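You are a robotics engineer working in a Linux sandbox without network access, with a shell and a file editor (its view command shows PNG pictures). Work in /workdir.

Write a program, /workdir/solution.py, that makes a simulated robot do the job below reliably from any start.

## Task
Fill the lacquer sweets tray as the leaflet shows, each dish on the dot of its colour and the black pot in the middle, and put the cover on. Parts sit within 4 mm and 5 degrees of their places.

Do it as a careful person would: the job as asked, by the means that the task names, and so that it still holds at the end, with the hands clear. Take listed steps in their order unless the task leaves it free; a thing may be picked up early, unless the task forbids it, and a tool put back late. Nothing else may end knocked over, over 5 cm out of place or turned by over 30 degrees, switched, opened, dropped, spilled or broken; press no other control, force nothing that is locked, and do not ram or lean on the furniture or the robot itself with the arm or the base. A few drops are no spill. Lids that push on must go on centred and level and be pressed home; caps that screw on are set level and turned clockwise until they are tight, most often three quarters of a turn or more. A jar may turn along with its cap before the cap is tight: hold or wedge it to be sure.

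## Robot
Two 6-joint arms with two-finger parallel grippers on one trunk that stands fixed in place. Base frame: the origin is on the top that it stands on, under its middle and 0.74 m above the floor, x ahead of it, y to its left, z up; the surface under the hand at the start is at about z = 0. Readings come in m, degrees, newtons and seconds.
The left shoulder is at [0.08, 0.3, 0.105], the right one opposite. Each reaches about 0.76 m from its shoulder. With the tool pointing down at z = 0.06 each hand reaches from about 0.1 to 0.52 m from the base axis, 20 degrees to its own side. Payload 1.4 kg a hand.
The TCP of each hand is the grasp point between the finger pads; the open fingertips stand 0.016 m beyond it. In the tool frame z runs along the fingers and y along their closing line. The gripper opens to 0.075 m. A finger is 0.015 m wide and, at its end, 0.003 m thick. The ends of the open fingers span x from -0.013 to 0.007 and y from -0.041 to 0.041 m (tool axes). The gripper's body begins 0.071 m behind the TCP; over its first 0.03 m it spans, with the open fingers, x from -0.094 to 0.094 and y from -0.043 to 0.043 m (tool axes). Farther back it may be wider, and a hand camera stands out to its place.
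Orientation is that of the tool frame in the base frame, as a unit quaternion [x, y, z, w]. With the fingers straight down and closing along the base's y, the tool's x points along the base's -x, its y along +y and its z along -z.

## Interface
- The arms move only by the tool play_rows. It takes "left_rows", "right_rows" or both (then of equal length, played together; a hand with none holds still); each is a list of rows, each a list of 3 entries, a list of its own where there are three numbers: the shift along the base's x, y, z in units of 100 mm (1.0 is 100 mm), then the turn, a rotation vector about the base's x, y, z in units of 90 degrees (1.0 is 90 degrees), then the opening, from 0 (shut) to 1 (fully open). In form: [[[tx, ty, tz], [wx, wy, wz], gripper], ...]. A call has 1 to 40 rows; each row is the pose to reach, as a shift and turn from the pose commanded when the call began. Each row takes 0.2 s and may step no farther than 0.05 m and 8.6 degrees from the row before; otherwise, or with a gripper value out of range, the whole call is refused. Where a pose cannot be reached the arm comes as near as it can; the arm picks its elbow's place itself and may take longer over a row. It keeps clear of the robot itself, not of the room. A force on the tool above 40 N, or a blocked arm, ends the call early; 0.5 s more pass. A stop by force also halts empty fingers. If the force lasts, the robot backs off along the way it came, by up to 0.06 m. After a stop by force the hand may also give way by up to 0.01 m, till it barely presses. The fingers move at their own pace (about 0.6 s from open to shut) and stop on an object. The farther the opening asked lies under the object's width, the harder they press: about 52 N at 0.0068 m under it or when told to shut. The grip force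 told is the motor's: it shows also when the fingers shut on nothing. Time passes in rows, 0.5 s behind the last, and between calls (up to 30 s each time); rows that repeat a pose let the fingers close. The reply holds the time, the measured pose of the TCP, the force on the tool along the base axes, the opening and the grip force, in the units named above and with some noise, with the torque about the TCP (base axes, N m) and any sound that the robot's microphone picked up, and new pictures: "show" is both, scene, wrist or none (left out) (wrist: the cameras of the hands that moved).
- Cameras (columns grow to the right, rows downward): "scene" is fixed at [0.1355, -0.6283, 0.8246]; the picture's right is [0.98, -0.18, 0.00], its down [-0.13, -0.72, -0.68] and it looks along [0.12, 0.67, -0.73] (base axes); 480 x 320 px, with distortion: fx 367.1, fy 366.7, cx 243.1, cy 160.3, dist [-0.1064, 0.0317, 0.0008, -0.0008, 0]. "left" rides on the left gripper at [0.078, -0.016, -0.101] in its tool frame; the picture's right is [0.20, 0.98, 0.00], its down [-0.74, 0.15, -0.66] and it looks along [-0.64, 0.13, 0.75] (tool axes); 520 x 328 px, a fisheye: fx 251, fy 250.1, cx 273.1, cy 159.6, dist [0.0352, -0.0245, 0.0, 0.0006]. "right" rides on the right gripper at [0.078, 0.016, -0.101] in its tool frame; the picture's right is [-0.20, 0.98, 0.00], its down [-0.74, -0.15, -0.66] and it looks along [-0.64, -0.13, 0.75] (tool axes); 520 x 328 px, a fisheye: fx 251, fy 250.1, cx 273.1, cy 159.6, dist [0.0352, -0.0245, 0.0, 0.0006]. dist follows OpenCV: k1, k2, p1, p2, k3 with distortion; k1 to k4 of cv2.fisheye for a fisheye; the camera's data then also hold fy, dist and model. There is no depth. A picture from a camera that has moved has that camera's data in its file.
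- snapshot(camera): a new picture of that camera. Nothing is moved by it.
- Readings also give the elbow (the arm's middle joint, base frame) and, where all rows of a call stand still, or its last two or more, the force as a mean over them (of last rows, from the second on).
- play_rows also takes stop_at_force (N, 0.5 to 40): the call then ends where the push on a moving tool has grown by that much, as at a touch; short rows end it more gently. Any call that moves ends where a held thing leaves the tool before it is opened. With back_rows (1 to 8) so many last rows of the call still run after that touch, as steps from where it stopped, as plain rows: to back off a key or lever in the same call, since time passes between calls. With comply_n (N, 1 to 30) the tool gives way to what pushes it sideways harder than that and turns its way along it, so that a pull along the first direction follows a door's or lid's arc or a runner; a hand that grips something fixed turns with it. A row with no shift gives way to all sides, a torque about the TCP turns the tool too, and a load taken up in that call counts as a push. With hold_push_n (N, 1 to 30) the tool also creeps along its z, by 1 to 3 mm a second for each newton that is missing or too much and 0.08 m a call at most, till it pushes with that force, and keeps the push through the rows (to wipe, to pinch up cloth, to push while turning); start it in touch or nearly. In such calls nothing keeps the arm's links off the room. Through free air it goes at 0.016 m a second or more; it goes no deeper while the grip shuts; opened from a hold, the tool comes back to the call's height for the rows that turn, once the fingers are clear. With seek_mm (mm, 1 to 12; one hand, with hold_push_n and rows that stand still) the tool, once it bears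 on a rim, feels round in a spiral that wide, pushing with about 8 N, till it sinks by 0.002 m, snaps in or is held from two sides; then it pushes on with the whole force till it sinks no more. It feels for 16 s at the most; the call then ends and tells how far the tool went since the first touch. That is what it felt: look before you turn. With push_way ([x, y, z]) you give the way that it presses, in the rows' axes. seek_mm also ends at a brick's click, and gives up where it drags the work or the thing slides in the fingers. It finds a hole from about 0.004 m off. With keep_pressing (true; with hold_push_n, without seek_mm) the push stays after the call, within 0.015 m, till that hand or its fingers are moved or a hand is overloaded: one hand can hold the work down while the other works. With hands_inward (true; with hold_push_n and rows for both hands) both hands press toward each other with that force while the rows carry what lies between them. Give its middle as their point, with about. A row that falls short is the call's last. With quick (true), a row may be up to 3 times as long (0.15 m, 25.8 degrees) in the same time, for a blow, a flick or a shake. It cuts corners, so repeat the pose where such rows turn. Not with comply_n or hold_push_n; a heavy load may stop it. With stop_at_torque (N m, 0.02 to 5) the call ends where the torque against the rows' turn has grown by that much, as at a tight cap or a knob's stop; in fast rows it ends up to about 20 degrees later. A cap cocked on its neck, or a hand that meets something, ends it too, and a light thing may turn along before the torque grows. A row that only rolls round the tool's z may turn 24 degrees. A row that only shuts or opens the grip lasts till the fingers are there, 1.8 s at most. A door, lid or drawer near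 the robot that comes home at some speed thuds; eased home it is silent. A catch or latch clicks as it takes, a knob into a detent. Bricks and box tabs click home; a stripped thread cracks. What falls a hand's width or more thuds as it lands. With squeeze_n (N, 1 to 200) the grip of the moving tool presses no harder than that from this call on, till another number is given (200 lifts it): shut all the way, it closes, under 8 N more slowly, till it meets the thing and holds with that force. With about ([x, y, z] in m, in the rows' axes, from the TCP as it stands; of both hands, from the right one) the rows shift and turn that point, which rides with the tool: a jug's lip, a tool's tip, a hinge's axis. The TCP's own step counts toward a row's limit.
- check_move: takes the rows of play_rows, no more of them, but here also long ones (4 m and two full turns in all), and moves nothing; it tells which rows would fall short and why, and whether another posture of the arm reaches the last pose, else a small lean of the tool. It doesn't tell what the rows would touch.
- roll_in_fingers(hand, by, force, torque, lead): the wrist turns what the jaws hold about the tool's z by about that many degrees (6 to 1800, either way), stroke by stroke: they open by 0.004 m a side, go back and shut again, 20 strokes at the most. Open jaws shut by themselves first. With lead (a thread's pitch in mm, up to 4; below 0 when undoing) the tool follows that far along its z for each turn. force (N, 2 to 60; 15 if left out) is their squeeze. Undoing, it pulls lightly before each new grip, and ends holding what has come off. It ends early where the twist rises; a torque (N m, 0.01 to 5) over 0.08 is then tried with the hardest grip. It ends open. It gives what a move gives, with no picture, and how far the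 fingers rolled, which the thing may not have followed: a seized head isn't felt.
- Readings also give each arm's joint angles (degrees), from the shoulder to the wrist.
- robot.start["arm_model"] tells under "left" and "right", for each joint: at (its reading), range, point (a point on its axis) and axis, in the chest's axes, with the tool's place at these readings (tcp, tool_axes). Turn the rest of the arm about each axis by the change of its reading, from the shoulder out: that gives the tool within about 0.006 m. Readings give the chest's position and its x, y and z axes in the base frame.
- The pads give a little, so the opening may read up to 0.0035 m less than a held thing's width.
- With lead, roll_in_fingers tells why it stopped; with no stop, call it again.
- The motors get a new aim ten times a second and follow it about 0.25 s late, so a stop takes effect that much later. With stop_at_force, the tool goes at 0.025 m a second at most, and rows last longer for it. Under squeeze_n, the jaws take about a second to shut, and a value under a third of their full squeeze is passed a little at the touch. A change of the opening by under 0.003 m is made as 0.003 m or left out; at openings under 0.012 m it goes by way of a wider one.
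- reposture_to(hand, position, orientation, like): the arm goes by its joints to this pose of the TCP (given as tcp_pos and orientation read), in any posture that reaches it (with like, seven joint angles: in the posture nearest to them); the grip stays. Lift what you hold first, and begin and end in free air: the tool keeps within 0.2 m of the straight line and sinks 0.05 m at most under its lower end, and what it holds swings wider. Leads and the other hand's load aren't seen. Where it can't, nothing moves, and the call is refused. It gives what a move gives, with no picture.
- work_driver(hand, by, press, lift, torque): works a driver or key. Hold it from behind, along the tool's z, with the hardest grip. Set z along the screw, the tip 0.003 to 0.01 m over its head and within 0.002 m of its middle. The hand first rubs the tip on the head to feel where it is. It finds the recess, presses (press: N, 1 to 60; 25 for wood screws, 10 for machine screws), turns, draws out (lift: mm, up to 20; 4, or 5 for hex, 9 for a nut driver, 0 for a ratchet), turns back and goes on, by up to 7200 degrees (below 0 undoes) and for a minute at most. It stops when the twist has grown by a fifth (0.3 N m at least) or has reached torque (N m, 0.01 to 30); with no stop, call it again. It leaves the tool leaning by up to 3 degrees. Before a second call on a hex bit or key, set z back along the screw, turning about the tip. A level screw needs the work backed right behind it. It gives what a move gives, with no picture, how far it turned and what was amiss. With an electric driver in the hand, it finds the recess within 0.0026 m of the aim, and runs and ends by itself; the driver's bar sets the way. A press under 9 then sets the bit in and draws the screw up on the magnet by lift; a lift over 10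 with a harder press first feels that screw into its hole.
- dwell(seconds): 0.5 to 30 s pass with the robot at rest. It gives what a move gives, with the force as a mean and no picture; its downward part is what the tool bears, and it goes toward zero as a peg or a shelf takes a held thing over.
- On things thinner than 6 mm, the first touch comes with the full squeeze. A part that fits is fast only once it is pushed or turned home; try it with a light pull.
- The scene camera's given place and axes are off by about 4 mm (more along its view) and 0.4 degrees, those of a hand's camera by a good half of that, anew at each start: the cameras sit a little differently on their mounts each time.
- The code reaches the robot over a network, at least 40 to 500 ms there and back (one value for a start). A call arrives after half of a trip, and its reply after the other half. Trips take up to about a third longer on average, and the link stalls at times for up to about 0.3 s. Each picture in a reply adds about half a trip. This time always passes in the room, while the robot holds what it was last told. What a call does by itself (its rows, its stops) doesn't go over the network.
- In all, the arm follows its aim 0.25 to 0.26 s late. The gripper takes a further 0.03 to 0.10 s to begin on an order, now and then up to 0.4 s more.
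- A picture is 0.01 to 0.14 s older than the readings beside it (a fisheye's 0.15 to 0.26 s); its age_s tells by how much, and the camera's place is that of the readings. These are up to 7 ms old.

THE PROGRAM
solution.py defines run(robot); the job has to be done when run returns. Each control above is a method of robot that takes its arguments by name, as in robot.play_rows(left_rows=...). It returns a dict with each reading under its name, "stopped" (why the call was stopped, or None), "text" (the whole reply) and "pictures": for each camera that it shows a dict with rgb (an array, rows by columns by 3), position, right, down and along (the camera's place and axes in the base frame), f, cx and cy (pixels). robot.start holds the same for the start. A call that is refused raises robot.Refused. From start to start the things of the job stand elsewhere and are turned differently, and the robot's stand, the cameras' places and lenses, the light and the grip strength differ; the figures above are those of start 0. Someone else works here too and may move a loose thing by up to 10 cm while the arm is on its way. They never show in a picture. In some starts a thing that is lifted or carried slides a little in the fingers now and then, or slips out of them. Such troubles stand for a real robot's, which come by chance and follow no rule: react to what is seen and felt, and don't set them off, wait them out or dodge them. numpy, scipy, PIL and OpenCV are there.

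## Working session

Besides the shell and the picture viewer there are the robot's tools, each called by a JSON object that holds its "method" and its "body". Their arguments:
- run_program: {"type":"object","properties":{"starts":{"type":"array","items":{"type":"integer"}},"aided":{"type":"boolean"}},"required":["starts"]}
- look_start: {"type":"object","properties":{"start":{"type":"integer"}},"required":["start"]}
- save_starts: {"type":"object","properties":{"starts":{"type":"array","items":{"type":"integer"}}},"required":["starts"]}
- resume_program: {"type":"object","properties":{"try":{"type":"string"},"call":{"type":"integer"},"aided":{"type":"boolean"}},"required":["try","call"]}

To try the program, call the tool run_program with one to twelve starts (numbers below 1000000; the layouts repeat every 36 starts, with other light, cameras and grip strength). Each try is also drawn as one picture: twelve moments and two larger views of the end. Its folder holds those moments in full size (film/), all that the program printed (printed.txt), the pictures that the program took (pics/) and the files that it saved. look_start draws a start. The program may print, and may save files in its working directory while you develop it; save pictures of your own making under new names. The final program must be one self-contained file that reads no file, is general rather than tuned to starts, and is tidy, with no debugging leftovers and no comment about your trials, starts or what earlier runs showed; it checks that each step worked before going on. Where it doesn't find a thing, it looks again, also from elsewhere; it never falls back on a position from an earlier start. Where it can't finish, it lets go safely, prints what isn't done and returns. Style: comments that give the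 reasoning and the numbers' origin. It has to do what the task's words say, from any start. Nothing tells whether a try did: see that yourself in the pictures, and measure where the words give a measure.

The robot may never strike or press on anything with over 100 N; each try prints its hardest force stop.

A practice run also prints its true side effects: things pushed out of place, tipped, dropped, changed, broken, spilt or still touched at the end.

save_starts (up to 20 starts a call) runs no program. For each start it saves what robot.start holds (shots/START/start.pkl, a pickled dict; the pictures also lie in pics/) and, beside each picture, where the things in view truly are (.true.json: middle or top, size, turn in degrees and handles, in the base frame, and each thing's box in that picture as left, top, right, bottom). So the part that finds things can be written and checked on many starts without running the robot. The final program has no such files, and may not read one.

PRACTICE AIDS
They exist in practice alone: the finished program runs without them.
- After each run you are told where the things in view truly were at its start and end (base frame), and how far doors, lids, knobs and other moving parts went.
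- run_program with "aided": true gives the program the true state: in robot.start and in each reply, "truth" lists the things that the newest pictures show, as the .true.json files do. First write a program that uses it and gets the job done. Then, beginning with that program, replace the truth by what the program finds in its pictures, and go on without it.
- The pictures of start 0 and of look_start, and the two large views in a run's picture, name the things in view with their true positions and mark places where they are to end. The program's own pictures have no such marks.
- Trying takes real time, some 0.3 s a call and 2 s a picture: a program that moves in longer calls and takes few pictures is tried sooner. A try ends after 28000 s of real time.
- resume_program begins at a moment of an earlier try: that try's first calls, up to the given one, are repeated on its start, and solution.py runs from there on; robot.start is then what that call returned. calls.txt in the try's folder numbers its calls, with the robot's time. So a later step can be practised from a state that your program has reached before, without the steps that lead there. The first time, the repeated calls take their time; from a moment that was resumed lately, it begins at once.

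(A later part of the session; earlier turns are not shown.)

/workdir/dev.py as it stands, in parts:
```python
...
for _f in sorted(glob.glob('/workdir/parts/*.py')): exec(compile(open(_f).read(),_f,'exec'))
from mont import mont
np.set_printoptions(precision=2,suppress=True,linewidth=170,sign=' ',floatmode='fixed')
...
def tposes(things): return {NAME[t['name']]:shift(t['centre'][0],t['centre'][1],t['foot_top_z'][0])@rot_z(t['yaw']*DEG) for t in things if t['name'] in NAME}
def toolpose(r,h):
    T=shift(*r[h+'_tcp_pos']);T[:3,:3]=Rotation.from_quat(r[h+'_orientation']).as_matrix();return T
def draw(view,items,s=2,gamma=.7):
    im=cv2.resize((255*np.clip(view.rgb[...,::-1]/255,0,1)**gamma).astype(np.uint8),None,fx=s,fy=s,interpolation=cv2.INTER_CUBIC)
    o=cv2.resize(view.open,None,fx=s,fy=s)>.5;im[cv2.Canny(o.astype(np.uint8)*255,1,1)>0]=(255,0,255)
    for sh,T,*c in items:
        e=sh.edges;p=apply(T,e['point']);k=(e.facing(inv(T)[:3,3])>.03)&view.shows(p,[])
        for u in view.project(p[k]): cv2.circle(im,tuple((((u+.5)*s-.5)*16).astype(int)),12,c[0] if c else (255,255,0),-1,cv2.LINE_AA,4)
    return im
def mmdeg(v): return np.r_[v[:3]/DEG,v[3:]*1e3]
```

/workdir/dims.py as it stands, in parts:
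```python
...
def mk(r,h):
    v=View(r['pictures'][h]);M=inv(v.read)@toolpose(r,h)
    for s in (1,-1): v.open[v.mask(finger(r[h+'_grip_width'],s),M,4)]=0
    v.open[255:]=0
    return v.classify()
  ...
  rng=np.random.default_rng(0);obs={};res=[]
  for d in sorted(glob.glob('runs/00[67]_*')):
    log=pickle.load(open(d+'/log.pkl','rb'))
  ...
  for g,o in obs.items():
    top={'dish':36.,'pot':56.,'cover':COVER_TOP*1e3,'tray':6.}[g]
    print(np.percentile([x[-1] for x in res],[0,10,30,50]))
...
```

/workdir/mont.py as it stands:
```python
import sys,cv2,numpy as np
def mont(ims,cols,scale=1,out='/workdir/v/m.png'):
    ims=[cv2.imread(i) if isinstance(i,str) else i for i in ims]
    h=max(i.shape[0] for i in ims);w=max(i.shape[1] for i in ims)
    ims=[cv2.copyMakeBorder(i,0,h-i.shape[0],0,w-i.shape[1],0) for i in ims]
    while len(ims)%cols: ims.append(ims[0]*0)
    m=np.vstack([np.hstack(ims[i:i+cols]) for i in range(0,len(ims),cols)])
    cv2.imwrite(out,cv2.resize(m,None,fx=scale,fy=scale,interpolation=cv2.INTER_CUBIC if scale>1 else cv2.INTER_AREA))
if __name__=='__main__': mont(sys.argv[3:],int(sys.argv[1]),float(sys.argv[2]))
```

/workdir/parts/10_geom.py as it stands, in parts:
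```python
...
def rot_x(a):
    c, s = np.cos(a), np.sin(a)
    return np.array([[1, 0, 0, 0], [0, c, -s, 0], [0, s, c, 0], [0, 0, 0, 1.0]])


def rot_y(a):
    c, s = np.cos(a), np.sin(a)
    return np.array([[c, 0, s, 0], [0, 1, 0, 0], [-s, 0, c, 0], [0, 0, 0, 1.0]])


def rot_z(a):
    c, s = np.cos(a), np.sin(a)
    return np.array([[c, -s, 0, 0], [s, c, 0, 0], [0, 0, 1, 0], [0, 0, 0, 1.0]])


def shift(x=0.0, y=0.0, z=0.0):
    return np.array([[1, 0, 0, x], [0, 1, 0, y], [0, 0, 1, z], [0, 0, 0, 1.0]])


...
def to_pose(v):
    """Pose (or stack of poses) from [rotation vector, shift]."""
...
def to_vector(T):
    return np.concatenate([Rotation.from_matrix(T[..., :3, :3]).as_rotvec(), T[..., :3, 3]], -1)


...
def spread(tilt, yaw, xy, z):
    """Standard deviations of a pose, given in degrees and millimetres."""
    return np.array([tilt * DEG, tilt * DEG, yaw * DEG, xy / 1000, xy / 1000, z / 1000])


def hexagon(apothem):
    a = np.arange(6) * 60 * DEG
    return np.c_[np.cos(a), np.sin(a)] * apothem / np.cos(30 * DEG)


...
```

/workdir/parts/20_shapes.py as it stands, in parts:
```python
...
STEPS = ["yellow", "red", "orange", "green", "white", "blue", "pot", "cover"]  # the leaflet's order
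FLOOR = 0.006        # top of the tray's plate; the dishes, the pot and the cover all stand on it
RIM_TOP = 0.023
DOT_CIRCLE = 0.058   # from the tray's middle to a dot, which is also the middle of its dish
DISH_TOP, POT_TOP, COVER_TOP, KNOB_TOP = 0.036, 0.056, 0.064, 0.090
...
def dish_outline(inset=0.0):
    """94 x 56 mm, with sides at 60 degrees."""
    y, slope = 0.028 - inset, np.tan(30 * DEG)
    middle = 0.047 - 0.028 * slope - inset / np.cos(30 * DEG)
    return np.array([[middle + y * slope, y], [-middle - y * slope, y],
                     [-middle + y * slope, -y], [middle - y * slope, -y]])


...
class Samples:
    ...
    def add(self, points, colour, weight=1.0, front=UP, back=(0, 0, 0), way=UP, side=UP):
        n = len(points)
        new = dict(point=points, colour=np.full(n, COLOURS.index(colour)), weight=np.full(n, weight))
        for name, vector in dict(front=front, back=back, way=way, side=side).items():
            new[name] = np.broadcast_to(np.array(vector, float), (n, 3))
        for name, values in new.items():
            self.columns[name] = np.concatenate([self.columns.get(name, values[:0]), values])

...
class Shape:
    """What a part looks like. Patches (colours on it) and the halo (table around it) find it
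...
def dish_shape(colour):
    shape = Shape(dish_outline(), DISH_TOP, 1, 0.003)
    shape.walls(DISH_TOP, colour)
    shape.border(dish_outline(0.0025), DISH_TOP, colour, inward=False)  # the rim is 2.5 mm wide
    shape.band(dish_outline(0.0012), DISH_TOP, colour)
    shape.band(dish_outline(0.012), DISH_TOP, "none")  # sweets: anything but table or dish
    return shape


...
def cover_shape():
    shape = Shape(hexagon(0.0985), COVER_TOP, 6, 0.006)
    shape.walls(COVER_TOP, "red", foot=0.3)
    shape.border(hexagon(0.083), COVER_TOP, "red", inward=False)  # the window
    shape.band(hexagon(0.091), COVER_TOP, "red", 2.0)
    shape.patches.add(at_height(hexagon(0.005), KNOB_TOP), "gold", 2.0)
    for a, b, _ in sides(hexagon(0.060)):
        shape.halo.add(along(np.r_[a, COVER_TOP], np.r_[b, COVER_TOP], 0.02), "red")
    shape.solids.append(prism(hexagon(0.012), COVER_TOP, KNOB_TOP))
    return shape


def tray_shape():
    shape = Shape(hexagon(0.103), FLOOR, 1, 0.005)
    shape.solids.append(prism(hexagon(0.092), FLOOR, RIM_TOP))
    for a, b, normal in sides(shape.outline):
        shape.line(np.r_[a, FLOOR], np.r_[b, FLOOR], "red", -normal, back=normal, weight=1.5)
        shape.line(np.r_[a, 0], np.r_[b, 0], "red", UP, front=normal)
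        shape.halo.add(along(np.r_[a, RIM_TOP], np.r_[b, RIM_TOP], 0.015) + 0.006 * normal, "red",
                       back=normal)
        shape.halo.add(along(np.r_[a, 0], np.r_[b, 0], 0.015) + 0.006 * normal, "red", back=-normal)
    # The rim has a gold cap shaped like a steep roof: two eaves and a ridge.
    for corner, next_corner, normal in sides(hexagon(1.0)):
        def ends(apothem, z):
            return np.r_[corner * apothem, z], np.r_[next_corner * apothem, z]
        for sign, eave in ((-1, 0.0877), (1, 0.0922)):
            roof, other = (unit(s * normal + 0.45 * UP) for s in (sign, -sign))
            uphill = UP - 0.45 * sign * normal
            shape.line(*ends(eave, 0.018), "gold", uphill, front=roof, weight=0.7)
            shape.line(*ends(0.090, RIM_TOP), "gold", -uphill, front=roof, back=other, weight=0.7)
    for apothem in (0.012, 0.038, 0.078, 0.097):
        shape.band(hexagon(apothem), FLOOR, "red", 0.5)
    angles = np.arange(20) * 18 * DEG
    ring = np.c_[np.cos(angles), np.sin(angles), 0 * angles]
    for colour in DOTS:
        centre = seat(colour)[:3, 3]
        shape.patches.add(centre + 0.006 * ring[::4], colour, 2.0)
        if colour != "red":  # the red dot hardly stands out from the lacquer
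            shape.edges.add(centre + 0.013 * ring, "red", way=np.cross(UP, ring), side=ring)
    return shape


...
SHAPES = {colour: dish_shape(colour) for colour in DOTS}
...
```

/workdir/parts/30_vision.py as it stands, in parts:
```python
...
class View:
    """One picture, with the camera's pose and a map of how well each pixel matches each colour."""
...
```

```bash
cd /workdir; python3 - <<'E'
s=open('parts/20_shapes.py').read()
s=s.replace("dish_outline(0.0025), DISH_TOP, colour, inward=False)  # the rim is 2.5 mm wide","dish_outline(0.0028), DISH_TOP, colour, inward=False)  # the rim's inner edge").replace("dish_outline(0.0012)","dish_outline(0.0014)")
s=s.replace("centre + 0.013 * ring","centre + 0.0134 * ring").replace("DOT_CIRCLE = 0.058 ","DOT_CIRCLE = 0.0582")
s=s.replace("hexagon(0.083)","hexagon(0.0805)").replace("hexagon(0.091), COVER_TOP","hexagon(0.090), COVER_TOP")
open('parts/20_shapes.py','w').write(s)
E
cat > parts/15_kin.py <<'E'
# ---------------------------------------------------------------- the arms
# Link lengths are those of robot.start["arm_model"]. Joints here: base yaw, shoulder, elbow,
# wrist pitch, wrist side-swing and roll, the last two being zero with the tool in the arm's plane.

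HANDS = ("left", "right")
SIDE = {"left": 1, "right": -1}
UPPER, FOREARM, WRIST, HAND, CRANK, SHOULDER = 0.264, 0.2522, 0.0739, 0.1664, 0.0439, 0.020
ELBOW_BEND = 13.76 * DEG
DOWN = rot_y(np.pi)  # the tool pointing down, with its camera toward -x
# The joints' ranges less a margin for corrections; the elbow also stays short of straight.
LOWEST = np.array([-135, -80, 24, -86, -80, -116]) * DEG
HIGHEST = np.array([135, 112, 168, 87, 80, 116]) * DEG


def foot(hand):
    return np.array([0.06, 0.3 * SIDE[hand], 0.105])


def links(hand, q):
    """Frames at the shoulder, the elbow, the wrist's pitch joint, its cross point and the TCP."""
    shoulder = shift(*foot(hand)) @ rot_z(q[0]) @ shift(SHOULDER)
    elbow = shoulder @ rot_y(q[1]) @ shift(z=UPPER)
    wrist = elbow @ rot_y(q[2] - ELBOW_BEND) @ shift(z=FOREARM)
    cross = wrist @ rot_y(q[3] + ELBOW_BEND) @ shift(z=WRIST)
    return shoulder, elbow, wrist, cross, cross @ rot_x(q[4]) @ rot_z(q[5]) @ shift(CRANK, 0, HAND)


def forward(hand, q):
    return links(hand, q)[-1]


def joints(hand, T):
    """Elbow-up joint angles for a tool pose; beyond the arm's length they leave it straight."""
    w = T[:3, 3] - T[:3, :3] @ [CRANK, 0, HAND] - foot(hand)
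    yaw = np.arctan2(w[1], w[0])
    M = rot_z(-yaw) @ T
    pitch = np.arctan2(M[0, 2], M[2, 2]) % (2 * np.pi)
    r, z = np.hypot(w[0], w[1]) - SHOULDER - WRIST * np.sin(pitch), w[2] - WRIST * np.cos(pitch)
    bend = np.arccos(np.clip((r * r + z * z - UPPER ** 2 - FOREARM ** 2) / (2 * UPPER * FOREARM), -1, 1))
    shoulder = np.arctan2(r, z) - np.arctan2(FOREARM * np.sin(bend), UPPER + FOREARM * np.cos(bend))
    elbow = bend + ELBOW_BEND
    return np.array([yaw, shoulder, elbow, pitch - shoulder - elbow,
                     -np.arcsin(np.clip(M[1, 2], -1, 1)), np.arctan2(M[1, 0], M[1, 1])])


E
for g in tray dish; do python3 dims.py $g >/dev/null; done
cat > t8.py <<'E'
exec(open('dev.py').read())
from scipy.optimize import least_squares
res=pickle.load(open('fits_tray.pkl','rb'))+pickle.load(open('fits_dish.pkl','rb'))
G={}
for x in res:
    if x[-1]>.55:G.setdefault((x[0],x[1]),[]).append(x)
data=[]
for (d,h),o in G.items():
    st=pickle.load(open(d+'/log.pkl','rb'))[0]['start'];M=inv(toolpose(st,h))@View(st['pictures'][h]).read
    if len(o)>=4:data.append((d,h,M,o,[joints(h,x[5]@inv(M)) for x in o]))
def lever(h,q):
    L=links(h,q);ax=L[0][:3,1];com=[(L[0][:3,3]+L[1][:3,3])/2,(L[1][:3,3]+L[2][:3,3])/2,(L[4]@shift(-.044,0,-.13))[:3,3]];m=[1.2,1.,1.]
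    return np.array([sum(mm*np.cross(c-L[j][:3,3],[0,0,-9.8])@ax for c,mm in list(zip(com,m))[j:]) for j in range(3)])
def solve(k,show=False,noise=(0.3,1)):
  tot=0;out=[];R=[]
  for d,h,M,o,qs in data:
    lv=[lever(h,q) for q in qs]
    def err(p):
        E=[]
        for x,q,l in zip(o,qs,lv):
            dq=p[:6].copy();dq[1:4]+=k*l*DEG
            E.append(to_vector(inv(x[3])@inv(forward(h,q+dq)@M@to_pose(p[6:]))@x[6]))
        return E
    W=[np.linalg.cholesky(np.linalg.inv(np.linalg.inv(x[4]+np.eye(6))+np.diag(spread(noise[0],.4,noise[1],noise[1])**2))).T for x in o]
    f=lambda p:np.concatenate([w@e for w,e in zip(W,err(p))]+[p[:6]/(3*DEG),p[6:]/spread(.3,.3,1.5,1.5)])
    s=least_squares(f,np.zeros(12),x_scale=.01,max_nfev=6);tot+=s.cost;out.append(s.x)
    R+=[(x[2],mmdeg(e)) for x,e in zip(o,err(s.x))]
    if show:print(d[-3:],h[0],len(o),s.x[:6]/DEG,mmdeg(s.x[6:]),'%.1f'%s.cost)
  if show:
    print('mean',np.mean(out,0)[:6]/DEG,mmdeg(np.mean(out,0)[6:]),'sd',np.std(out,0)[:6]/DEG)
    print('tray',np.sqrt(np.mean([e**2 for n,e in R if n=='tray'],0)),np.mean([e for n,e in R if n=='tray'],0),'\ndish',np.sqrt(np.mean([e**2 for n,e in R if n!='tray'],0)),np.mean([e for n,e in R if n!='tray'],0))
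  return tot
print(solve(np.zeros(3),True))
for k in ([.15,0,0],[0,.3,0],[0,0,1]):print(k,solve(np.array(k)))
E
python3 t8.py
```

```text
t14 l 7 [-0.38 -0.25  0.49 -0.61 -1.29 -5.14] [-0.11  0.03  0.11 -1.20 -0.92 -0.68] 31.6
t14 r 5 [ 2.31 -0.74  1.16 -2.23  3.74 -1.31] [ 0.07 -0.32  0.19 -4.28  0.25 -0.75] 29.5
t10 l 7 [-0.73  0.94  0.46  0.09 -2.46 -0.21] [ 0.13 -0.12 -0.46  2.92  1.87  2.25] 109.3
t10 r 4 [-2.01  2.03 -1.86  2.99 -0.86 -2.98] [-0.12  0.32 -0.02  2.27 -0.70 -0.71] 101.4
t13 l 6 [-0.05  0.62 -0.81 -0.32 -0.15 -0.53] [ 0.26  0.26  0.21  0.23 -1.34 -3.10] 120.5
t13 r 6 [-1.01 -0.10  0.85 -0.55 -1.53  4.51] [-0.29 -0.01  0.04  0.07 -0.22  0.05] 26.1
t15 r 6 [-0.92  0.70 -0.69  1.11 -0.44 -4.26] [ 0.14  0.48  0.06  2.53 -1.18 -1.37] 23.5
rt2 l 6 [-0.47  0.43 -0.52  1.85 -1.36  1.41] [ 0.30 -0.03  0.11 -0.95 -0.77 -0.59] 90.8
t20 r 8 [ 0.09  0.78 -0.70  0.98  1.40  1.94] [ 0.17 -0.01  0.12 -0.86  1.18  0.42] 104.0
t23 l 7 [-0.78 -0.05  0.56 -0.95 -0.90  2.24] [-0.39  0.05  0.10 -0.47  1.80  2.07] 35.3
t25 l 7 [ 1.36  2.93 -3.79  5.71 -0.69 -1.02] [-0.12  0.84  0.58  0.91  2.13  3.59] 293.3
t25 r 5 [-0.85  1.50  0.09  1.01  0.94 -1.08] [-0.43  0.03 -0.17  1.87  2.61  2.59] 100.3
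t27 r 7 [-1.47  1.38 -0.88  1.56 -0.67 -6.61] [-0.11 -0.35 -0.63  1.87 -2.07 -2.30] 157.8
t31 l 6 [ 1.29  2.47 -2.84  4.91  0.38 -7.86] [-0.34  0.21 -0.47  4.69 -1.09  3.97] 159.5
t31 r 6 [-0.51  1.07 -1.48  0.65  1.61  1.71] [ 1.39 -0.67 -0.62 -0.03 -5.58 -5.56] 224.6
t34 l 7 [ 0.51 -0.23 -0.04 -0.11  1.77 -0.68] [-0.44 -0.11 -0.10 -0.22  0.93  1.42] 55.8
t34 r 5 [ 0.27  0.58  0.13 -0.18  1.84 -0.04] [-0.32 -0.06 -0.00 -0.21  2.89  2.70] 17.4
rt5 l 7 [-1.45 -0.25 -0.28 -0.75 -1.77 -2.60] [-0.92  0.55  0.33  1.03 -0.01 -0.63] 78.3
rt5 r 5 [-2.41  3.63 -3.42  4.66 -0.51 -3.91] [-0.05 -0.10 -0.03 -0.99  0.25 -0.88] 42.5
mean [-0.38  0.92 -0.71  1.04 -0.05 -1.39] [-0.06  0.05 -0.03  0.48  0.00  0.13] sd [ 1.15  1.15  1.37  2.10  1.52  3.10]
tray [ 0.66  0.58  0.41  2.44  2.97  1.81] [ 0.02 -0.25  0.06  0.04  0.49 -0.63] 
dish [ 1.09  0.99  0.59  4.44  5.21  3.70] [-0.38 -0.04  0.01 -0.51 -1.10  1.65]
1801.421539760749
[0.15, 0, 0] 1861.637204345765
[0, 0.3, 0] 1803.6743020872802
[0, 0, 1] 1800.8796434897706
```

```bash
cd /workdir; cat > solution.py <<'E'
exec(open('/workdir/dev.py').read().replace('from mont import mont',''))
def run(robot):
    tr=tposes(robot.start['truth']);log=[dict(start=robot.start)];cmd={};grip={'left':1,'right':1}
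    for h in SIDE:
        cmd[h]=toolpose(robot.start,h);cmd[h][2,3]=0.14
        robot.reposture_to(hand=h,position=cmd[h][:3,3].tolist(),orientation=Rotation.from_matrix(cmd[h][:3,:3]).as_quat().tolist())
    def play(h,Ts,tag,show='none',hold=2):
        C=cmd[h];Ts=list(Ts)+[Ts[-1]]*hold
        rows=[[((T[:3,3]-C[:3,3])*10).tolist(),(to_vector(T@inv(C))[:3]/(np.pi/2)).tolist(),grip[h]] for T in Ts]
        r=robot.play_rows(**{h+'_rows':rows},show=show);r['prev']=C;cmd[h]=Ts[-1]
        r['cmd']=cmd[h];r['hand']=h;r['tag']=tag;log.append(r)
        if r['stopped']:print(tag,r['stopped'])
    def go(h,T,tag,show='wrist'):
        a,b=joints(h,cmd[h]),joints(h,T)
        if (b<LOWEST).any() or (b>HIGHEST).any(): return False
        for n in range(2,37):
            Ts=[forward(h,a+(b-a)*s) for s in np.linspace(0,1,n+1)]
            if all(np.linalg.norm(x[:3,3]-y[:3,3])<.04 and np.linalg.norm(to_vector(inv(x)@y)[:3])<.13 for x,y in zip(Ts,Ts[1:])):break
        play(h,Ts[1:],tag,show);return True
    def polar(h,az,r,z): return shift(*foot(h)[:2],z)@rot_z(az*DEG)@shift(r)@DOWN
    for h in SIDE:
        for az in (-70,-25,20,65): go(h,polar(h,az*SIDE[h],.16,.15),'survey')
    log.append(dict(robot.snapshot(camera='scene'),tag='scene',hand=None))
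    rng=np.random.default_rng(0);h='right';n=0
    for name,count,z in (('cover',6,.135),('tray',30,.09)):
        p=tr[name][:3,3];az=np.arctan2(*(p-foot(h))[1::-1]);n=0
        go(h,polar(h,az/DEG,.28,.15),'via','none')
        for _ in range(500):
            T=shift(*p[:2]+rng.normal(size=2)*.015,z+rng.uniform(-.005,.03))@rot_z(az+rng.uniform(-1.9,1.9))@shift(-.03)@DOWN@rot_y(rng.normal()*.15)@rot_x(rng.normal()*.1)
            if go(h,T,'near '+name):n+=1
            if n>=count:break
        go(h,polar(h,az/DEG,.28,.15),'via','none')
    pickle.dump(log,open('log.pkl','wb'))
E
```

```text
(no output)
```

{"method": "run_program", "body": {"starts": [25,31,15], "aided": true}}

```text
start 25: the program ran to its end; ended at 174 s after 51 calls; force stops 0; side effects: none; picture: runs/008_start25/film.png
truly, at the start (base frame, m): lacquer sweets tray middle [0.28, -0.075, 0.012], turned -1.0 degrees; red sweets dish middle [0.525, 0.277, 0.018], turned 43.0 degrees; yellow sweets dish middle [0.248, -0.283, 0.018], turned 131.0 degrees; green sweets dish middle [0.393, 0.228, 0.018], turned 14.0 degrees; orange sweets dish middle [0.207, 0.156, 0.018], turned -124.0 degrees; blue sweets dish middle [0.151, -0.445, 0.018], turned 121.0 degrees; white sweets dish middle [0.262, 0.415, 0.018], turned 114.0 degrees; melon seed pot middle [0.458, 0.062, 0.028], turned -91.0 degrees; lacquer cover middle [0.49, -0.344, 0.045], turned -88.0 degrees; leaflet middle [0.738, -0.02, 0.133], turned -91.0 degrees
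truly, at the end (base frame, m): lacquer sweets tray middle [0.28, -0.075, 0.012], turned -1.0 degrees; red sweets dish middle [0.525, 0.277, 0.018], turned 43.0 degrees; yellow sweets dish middle [0.248, -0.283, 0.018], turned 131.0 degrees; green sweets dish middle [0.393, 0.228, 0.018], turned 14.0 degrees; orange sweets dish middle [0.207, 0.156, 0.018], turned -124.0 degrees; blue sweets dish middle [0.151, -0.445, 0.018], turned 121.0 degrees; white sweets dish middle [0.262, 0.415, 0.018], turned 114.0 degrees; melon seed pot middle [0.458, 0.062, 0.028], turned -91.0 degrees; lacquer cover middle [0.518, -0.404, 0.045], turned -87.0 degrees

start 31: the program ran to its end; ended at 159 s after 51 calls; force stops 0; side effects: none; picture: runs/008_start31/film.png
truly, at the start (base frame, m): lacquer sweets tray middle [0.232, -0.083, 0.012], turned 161.0 degrees; red sweets dish middle [0.383, 0.159, 0.018], turned -48.0 degrees; yellow sweets dish middle [0.279, -0.378, 0.018], turned -138.0 degrees; green sweets dish middle [0.362, 0.347, 0.018], turned 104.0 degrees; orange sweets dish middle [0.531, -0.049, 0.018], turned -110.0 degrees; blue sweets dish middle [0.218, -0.533, 0.018], turned 106.0 degrees; white sweets dish middle [0.19, 0.151, 0.018], turned -36.0 degrees; melon seed pot middle [0.592, 0.176, 0.028], turned 156.0 degrees; lacquer cover middle [0.48, -0.388, 0.045], turned -81.0 degrees; leaflet middle [0.729, -0.102, 0.133], turned -89.0 degrees
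truly, at the end (base frame, m): lacquer sweets tray middle [0.232, -0.083, 0.012], turned 161.0 degrees; red sweets dish middle [0.383, 0.159, 0.018], turned -48.0 degrees; yellow sweets dish middle [0.279, -0.378, 0.018], turned -138.0 degrees; green sweets dish middle [0.362, 0.347, 0.018], turned 104.0 degrees; orange sweets dish middle [0.531, -0.049, 0.018], turned -110.0 degrees; blue sweets dish middle [0.218, -0.533, 0.018], turned 106.0 degrees; white sweets dish middle [0.19, 0.151, 0.018], turned -36.0 degrees; melon seed pot middle [0.592, 0.176, 0.028], turned 156.0 degrees; lacquer cover middle [0.48, -0.388, 0.045], turned -81.0 degrees

start 15: the program ran to its end; ended at 162 s after 51 calls; force stops 0; side effects: none; picture: runs/008_start15/film.png
truly, at the start (base frame, m): lacquer sweets tray middle [0.361, -0.166, 0.012], turned -90.0 degrees; red sweets dish middle [0.365, 0.104, 0.018], turned -102.0 degrees; yellow sweets dish middle [0.206, -0.367, 0.018], turned -163.0 degrees; green sweets dish middle [0.569, 0.076, 0.018], turned 102.0 degrees; orange sweets dish middle [0.149, -0.077, 0.018], turned 114.0 degrees; blue sweets dish middle [0.205, -0.482, 0.018], turned -147.0 degrees; white sweets dish middle [0.09, 0.108, 0.018], turned -6.0 degrees; melon seed pot middle [0.534, -0.1, 0.028], turned 126.0 degrees; lacquer cover middle [0.472, -0.523, 0.045], turned 114.0 degrees; leaflet middle [0.73, -0.206, 0.133], turned -91.0 degrees
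truly, at the end (base frame, m): lacquer sweets tray middle [0.361, -0.166, 0.012], turned -90.0 degrees; red sweets dish middle [0.365, 0.104, 0.018], turned -102.0 degrees; yellow sweets dish middle [0.206, -0.367, 0.018], turned -163.0 degrees; green sweets dish middle [0.569, 0.076, 0.018], turned 102.0 degrees; orange sweets dish middle [0.149, -0.077, 0.018], turned 114.0 degrees; blue sweets dish middle [0.205, -0.482, 0.018], turned -147.0 degrees; white sweets dish middle [0.09, 0.108, 0.018], turned -6.0 degrees; melon seed pot middle [0.534, -0.1, 0.028], turned 126.0 degrees; lacquer cover middle [0.472, -0.523, 0.045], turned 114.0 degrees; leaflet middle [0.73, -0.206, 0.133], turned -91.0 degrees
```

```bash
cd /workdir; sed -i "s/runs\/00\[67\]_\*/runs\/00[678]_*/" dims.py; python3 dims.py tray; python3 dims.py cover; cat > t9.py <<'E'
exec(open('dev.py').read())
from scipy.optimize import least_squares
res=pickle.load(open('fits_tray.pkl','rb'))
exec(open('t8.py').read().split('def lever')[1].split('def solve')[0].join(['def lever','']))
for d in sorted(glob.glob('runs/008*')):
    log=pickle.load(open(d+'/log.pkl','rb'));st=log[0]['start'];h='right';M=inv(toolpose(st,h))@View(st['pictures'][h]).read
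    rs=[r for r in log[1:] if r['tag']=='near tray'];o=[x for x in res if x[0]==d];assert len(rs)==len(o)
    qs=[joints(h,x[5]@inv(M)) for x in o];sg=[np.sign(joints(h,r['cmd'])-joints(h,r['prev'])) for r in rs];q0=np.mean(qs,0)
    W=[np.linalg.cholesky(np.linalg.inv(np.linalg.inv(x[4]+np.eye(6))+np.diag(spread(.15,.15,.5,.5)**2))).T for x in o]
    for mode in ('base','play','gain','both'):
        def err(p):
            return np.array([to_vector(inv(x[3])@inv(forward(h,q+p[:6]+p[12:18]*s*(mode in('play','both'))+p[18:24]*(q-q0)*(mode in('gain','both')))@M@to_pose(p[6:12]))@x[6]) for x,q,s in zip(o,qs,sg)])
        f=lambda p:np.concatenate([w@e for w,e in zip(W,err(p))]+[p[:6]/(3*DEG),p[6:12]/spread(.3,.3,1.5,1.5),p[12:18]/DEG,p[18:]/.05])
        s=least_squares(f,np.zeros(24),x_scale=.01,max_nfev=8,loss='soft_l1');E=np.array([mmdeg(e) for e in err(s.x)])
        print(d[-2:],mode,'%.0f'%s.cost,1.48*np.median(abs(E),0),s.x[:6]/DEG,*([s.x[12:18]/DEG,s.x[18:]*100] if mode=='both' else []))
    print('fit sd',mmdeg(np.median([np.sqrt(np.diag(np.linalg.inv(x[4]+np.eye(6)))) for x in o],0)))
E
python3 t9.py
```

```text
Traceback (most recent call last):
  File "/workdir/dims.py", line 41, in <module>
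    h=r['hand'];n=NAME[r['tag'][5:]];tp=tposes(r['truth']);g='dish' if n in DOTS else n
                  ~~~~^^^^^^^^^^^^^^
KeyError: 'cover'
Traceback (most recent call last):
  File "/workdir/dims.py", line 41, in <module>
    h=r['hand'];n=NAME[r['tag'][5:]];tp=tposes(r['truth']);g='dish' if n in DOTS else n
                  ~~~~^^^^^^^^^^^^^^
KeyError: 'cover'
Traceback (most recent call last):
  File "/workdir/t9.py", line 7, in <module>
    rs=[r for r in log[1:] if r['tag']=='near tray'];o=[x for x in res if x[0]==d];assert len(rs)==len(o)
                                                                                          ^^^^^^^^^^^^^^^
AssertionError
```

```bash
cd /workdir; sed -i "s/n=NAME\[r\['tag'\]\[5:\]\]/n=NAME.get(r['tag'][5:],r['tag'][5:])/" dims.py; python3 dims.py tray; python3 dims.py cover; python3 t9.py
```

```text
[ 0.48  0.58  0.68  0.75]
tray 150 dotcircle 0.20
   0.0 6.0  n 6194 q 0.70 out,up [-0.00  0.00] +- [ 0.00  0.00]
   0.0 0.0  n 1566 q 0.70 out,up [-0.36 -1.33] +- [ 0.08  0.26]
   -15.3 18.0 gold n 11592 q 0.63 out,up [ 0.30  0.38] +- [ 0.03  0.09]
   -13.0 23.0 gold n 6510 q 0.80 out,up [ 0.47 -0.48] +- [ 0.05  0.10]
   -10.8 18.0 gold n 5717 q 0.65 out,up [ 0.23 -0.91] +- [ 0.03  0.12]
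   dot n 12643 q 0.84 out,up [ 0.14  0.85] +- [ 0.01  0.09]
[ 0.49  0.69  0.81  0.84]
cover 22 dotcircle 0.00
   0.0 64.0  n 1393 q 0.88 out,up [ 0.00  0.00] +- [ 0.00  0.00]
   -18.0 64.0  n 1476 q 0.81 out,up [-0.48 -0.47] +- [ 0.07  0.14]
   0.0 64.0 light n 165 q 0.32 out,up [ 0.14 -0.90] +- [ 0.42  1.10]
   0.0 0.0  n 140 q 0.11 out,up [-1.05  1.17] +- [ 0.97  1.68]
   vert n 124 q 0.26 out,up [-0.90 -0.00] +- [ 0.38  1.83]
15 base 170 [ 0.71  0.83  0.41  0.77  1.22  0.86] [ 0.33  0.34  0.28  0.25  0.26 -1.81]
15 play 131 [ 0.69  0.95  0.45  0.84  0.63  0.76] [ 0.26  0.34  0.25  0.21  0.28 -1.79]
15 gain 152 [ 0.69  0.83  0.43  1.06  1.20  0.48] [ 0.33  0.34  0.25  0.23  0.26 -1.78]
15 both 123 [ 0.71  0.93  0.41  0.71  0.63  0.55] [ 0.26  0.33  0.23  0.22  0.28 -1.78] [-0.18 -0.10 -0.04 -0.12 -0.05  0.00] [-0.12 -0.26  0.38 -0.21  0.02 -0.18]
fit sd [ 0.33  0.34  0.18  0.18  0.18  0.31]
25 base 174 [ 0.72  0.36  0.22  1.24  1.34  1.61] [-0.86  0.91  0.36  0.55  1.88 -0.66]
25 play 125 [ 0.71  0.26  0.16  0.90  1.15  0.92] [-0.76  1.06  0.34  0.48  1.92 -0.62]
25 gain 157 [ 0.83  0.44  0.27  0.82  1.86  0.96] [-0.97  0.68  0.45  0.52  1.87 -0.74]
25 both 93 [ 0.72  0.36  0.16  0.49  0.92  0.50] [-0.73  1.08  0.30  0.50  1.94 -0.59] [-0.14 -0.08  0.03  0.02  0.05 -0.02] [-0.68 -0.87  0.83 -0.17  0.49 -0.21]
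fit sd [ 0.36  0.38  0.20  0.19  0.20  0.33]
31 base 132 [ 0.22  0.32  0.22  1.39  1.26  1.41] [-1.36  1.41 -0.37  1.57  2.20  0.90]
31 play 178 [ 0.44  0.51  0.24  1.29  1.63  1.05] [-1.58  1.22  0.48  0.59  2.29  0.41]
31 gain 114 [ 0.62  0.45  0.22  1.07  1.35  0.57] [-1.48  0.87  0.50  0.87  2.09  0.48]
31 both 164 [ 0.45  0.44  0.21  1.17  1.60  0.65] [-1.58  1.09  0.52  0.65  2.29  0.42] [ 0.03 -0.09 -0.02  0.03 -0.14 -0.09] [-0.25 -0.81  0.61 -0.30  0.09 -0.17]
fit sd [ 0.35  0.34  0.19  0.19  0.18  0.33]
```

```bash
cd /workdir; python3 - <<'E'
s=open('parts/20_shapes.py').read()
s=s.replace("FLOOR = 0.006 ","FLOOR = 0.007 ").replace("RIM_TOP = 0.023","RIM_TOP = 0.0233")
s=s.replace("ends(eave, 0.018)","ends(eave, 0.0186)").replace("(-1, 0.0877), (1, 0.0922)","(-1, 0.0879), (1, 0.0922)").replace("ends(0.090, RIM_TOP)","ends(0.0902, RIM_TOP)")
s=s.replace("centre + 0.0134 * ring,","centre + 0.0135 * ring + 0.0006 * UP,").replace("hexagon(0.0805)","hexagon(0.080)")
s=s.replace("shape = Shape(hexagon(0.103), FLOOR","shape = Shape(hexagon(0.1028), FLOOR")
open('parts/20_shapes.py','w').write(s)
E
sed -i "s/'tray':6\./'tray':7./" dims.py; python3 dims.py tray; python3 t9.py | grep -E "base|play"; cat > t10.py <<'E'
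exec(open('dims.py').read().split("if __name__")[0])
res=pickle.load(open('fits_tray.pkl','rb'));ims=[];seen=set()
for x in sorted(res,key=lambda x:x[-1]):
    if x[0][-2:] in seen or len(ims)>=4:continue
    seen.add(x[0][-2:])
    r=[r for r in pickle.load(open(x[0]+'/log.pkl','rb'))[1:] if r['hand']==x[1] and r.get('pictures') and np.allclose(r['pictures'][x[1]]['position'],x[5][:3,3])][0]
    ims.append(draw(mk(r,x[1]),[(SHAPES['tray'],x[3])],1.5)[:390,50:750]);print(x[0],x[-1])
mont(ims,2,1)
E
python3 t10.py
```

```text
[ 0.50  0.59  0.68  0.76]
tray 150 dotcircle 0.13
   0.0 7.0  n 6302 q 0.69 out,up [-0.00  0.00] +- [ 0.00  0.00]
   -0.0 0.0  n 1579 q 0.70 out,up [-0.27 -0.76] +- [ 0.08  0.26]
   -14.9 18.6 gold n 11576 q 0.63 out,up [ 0.17  0.47] +- [ 0.03  0.09]
   -12.6 23.3 gold n 6494 q 0.84 out,up [ 0.25 -0.14] +- [ 0.05  0.10]
   -10.6 18.6 gold n 5738 q 0.65 out,up [ 0.15 -0.76] +- [ 0.03  0.12]
   dot n 12629 q 0.86 out,up [ 0.03  0.25] +- [ 0.01  0.09]
15 base 181 [ 0.75  0.91  0.43  1.07  0.94  0.71] [ 0.29  0.32  0.26  0.29  0.19 -1.83]
15 play 141 [ 0.77  0.95  0.44  0.71  0.57  0.71] [ 0.22  0.32  0.23  0.24  0.22 -1.82]
25 base 185 [ 0.52  0.37  0.20  1.59  1.40  1.62] [-0.91  1.08  0.13  0.78  2.01 -0.74]
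25 play 134 [ 0.85  0.35  0.17  0.93  1.24  1.02] [-0.86  0.82  0.41  0.48  1.79 -0.65]
31 base 151 [ 0.23  0.44  0.23  1.36  1.46  1.43] [-1.37  1.19  0.30  0.99  2.23  0.58]
31 play 143 [ 0.91  0.46  0.19  0.98  1.07  0.85] [-1.68  0.60  0.71  0.69  1.96  0.34]
runs/008_start15 0.5019692544744091
runs/007_start23 0.5170597594651876
runs/008_start25 0.5297537584739822
runs/007_start10 0.5672306049528635
```

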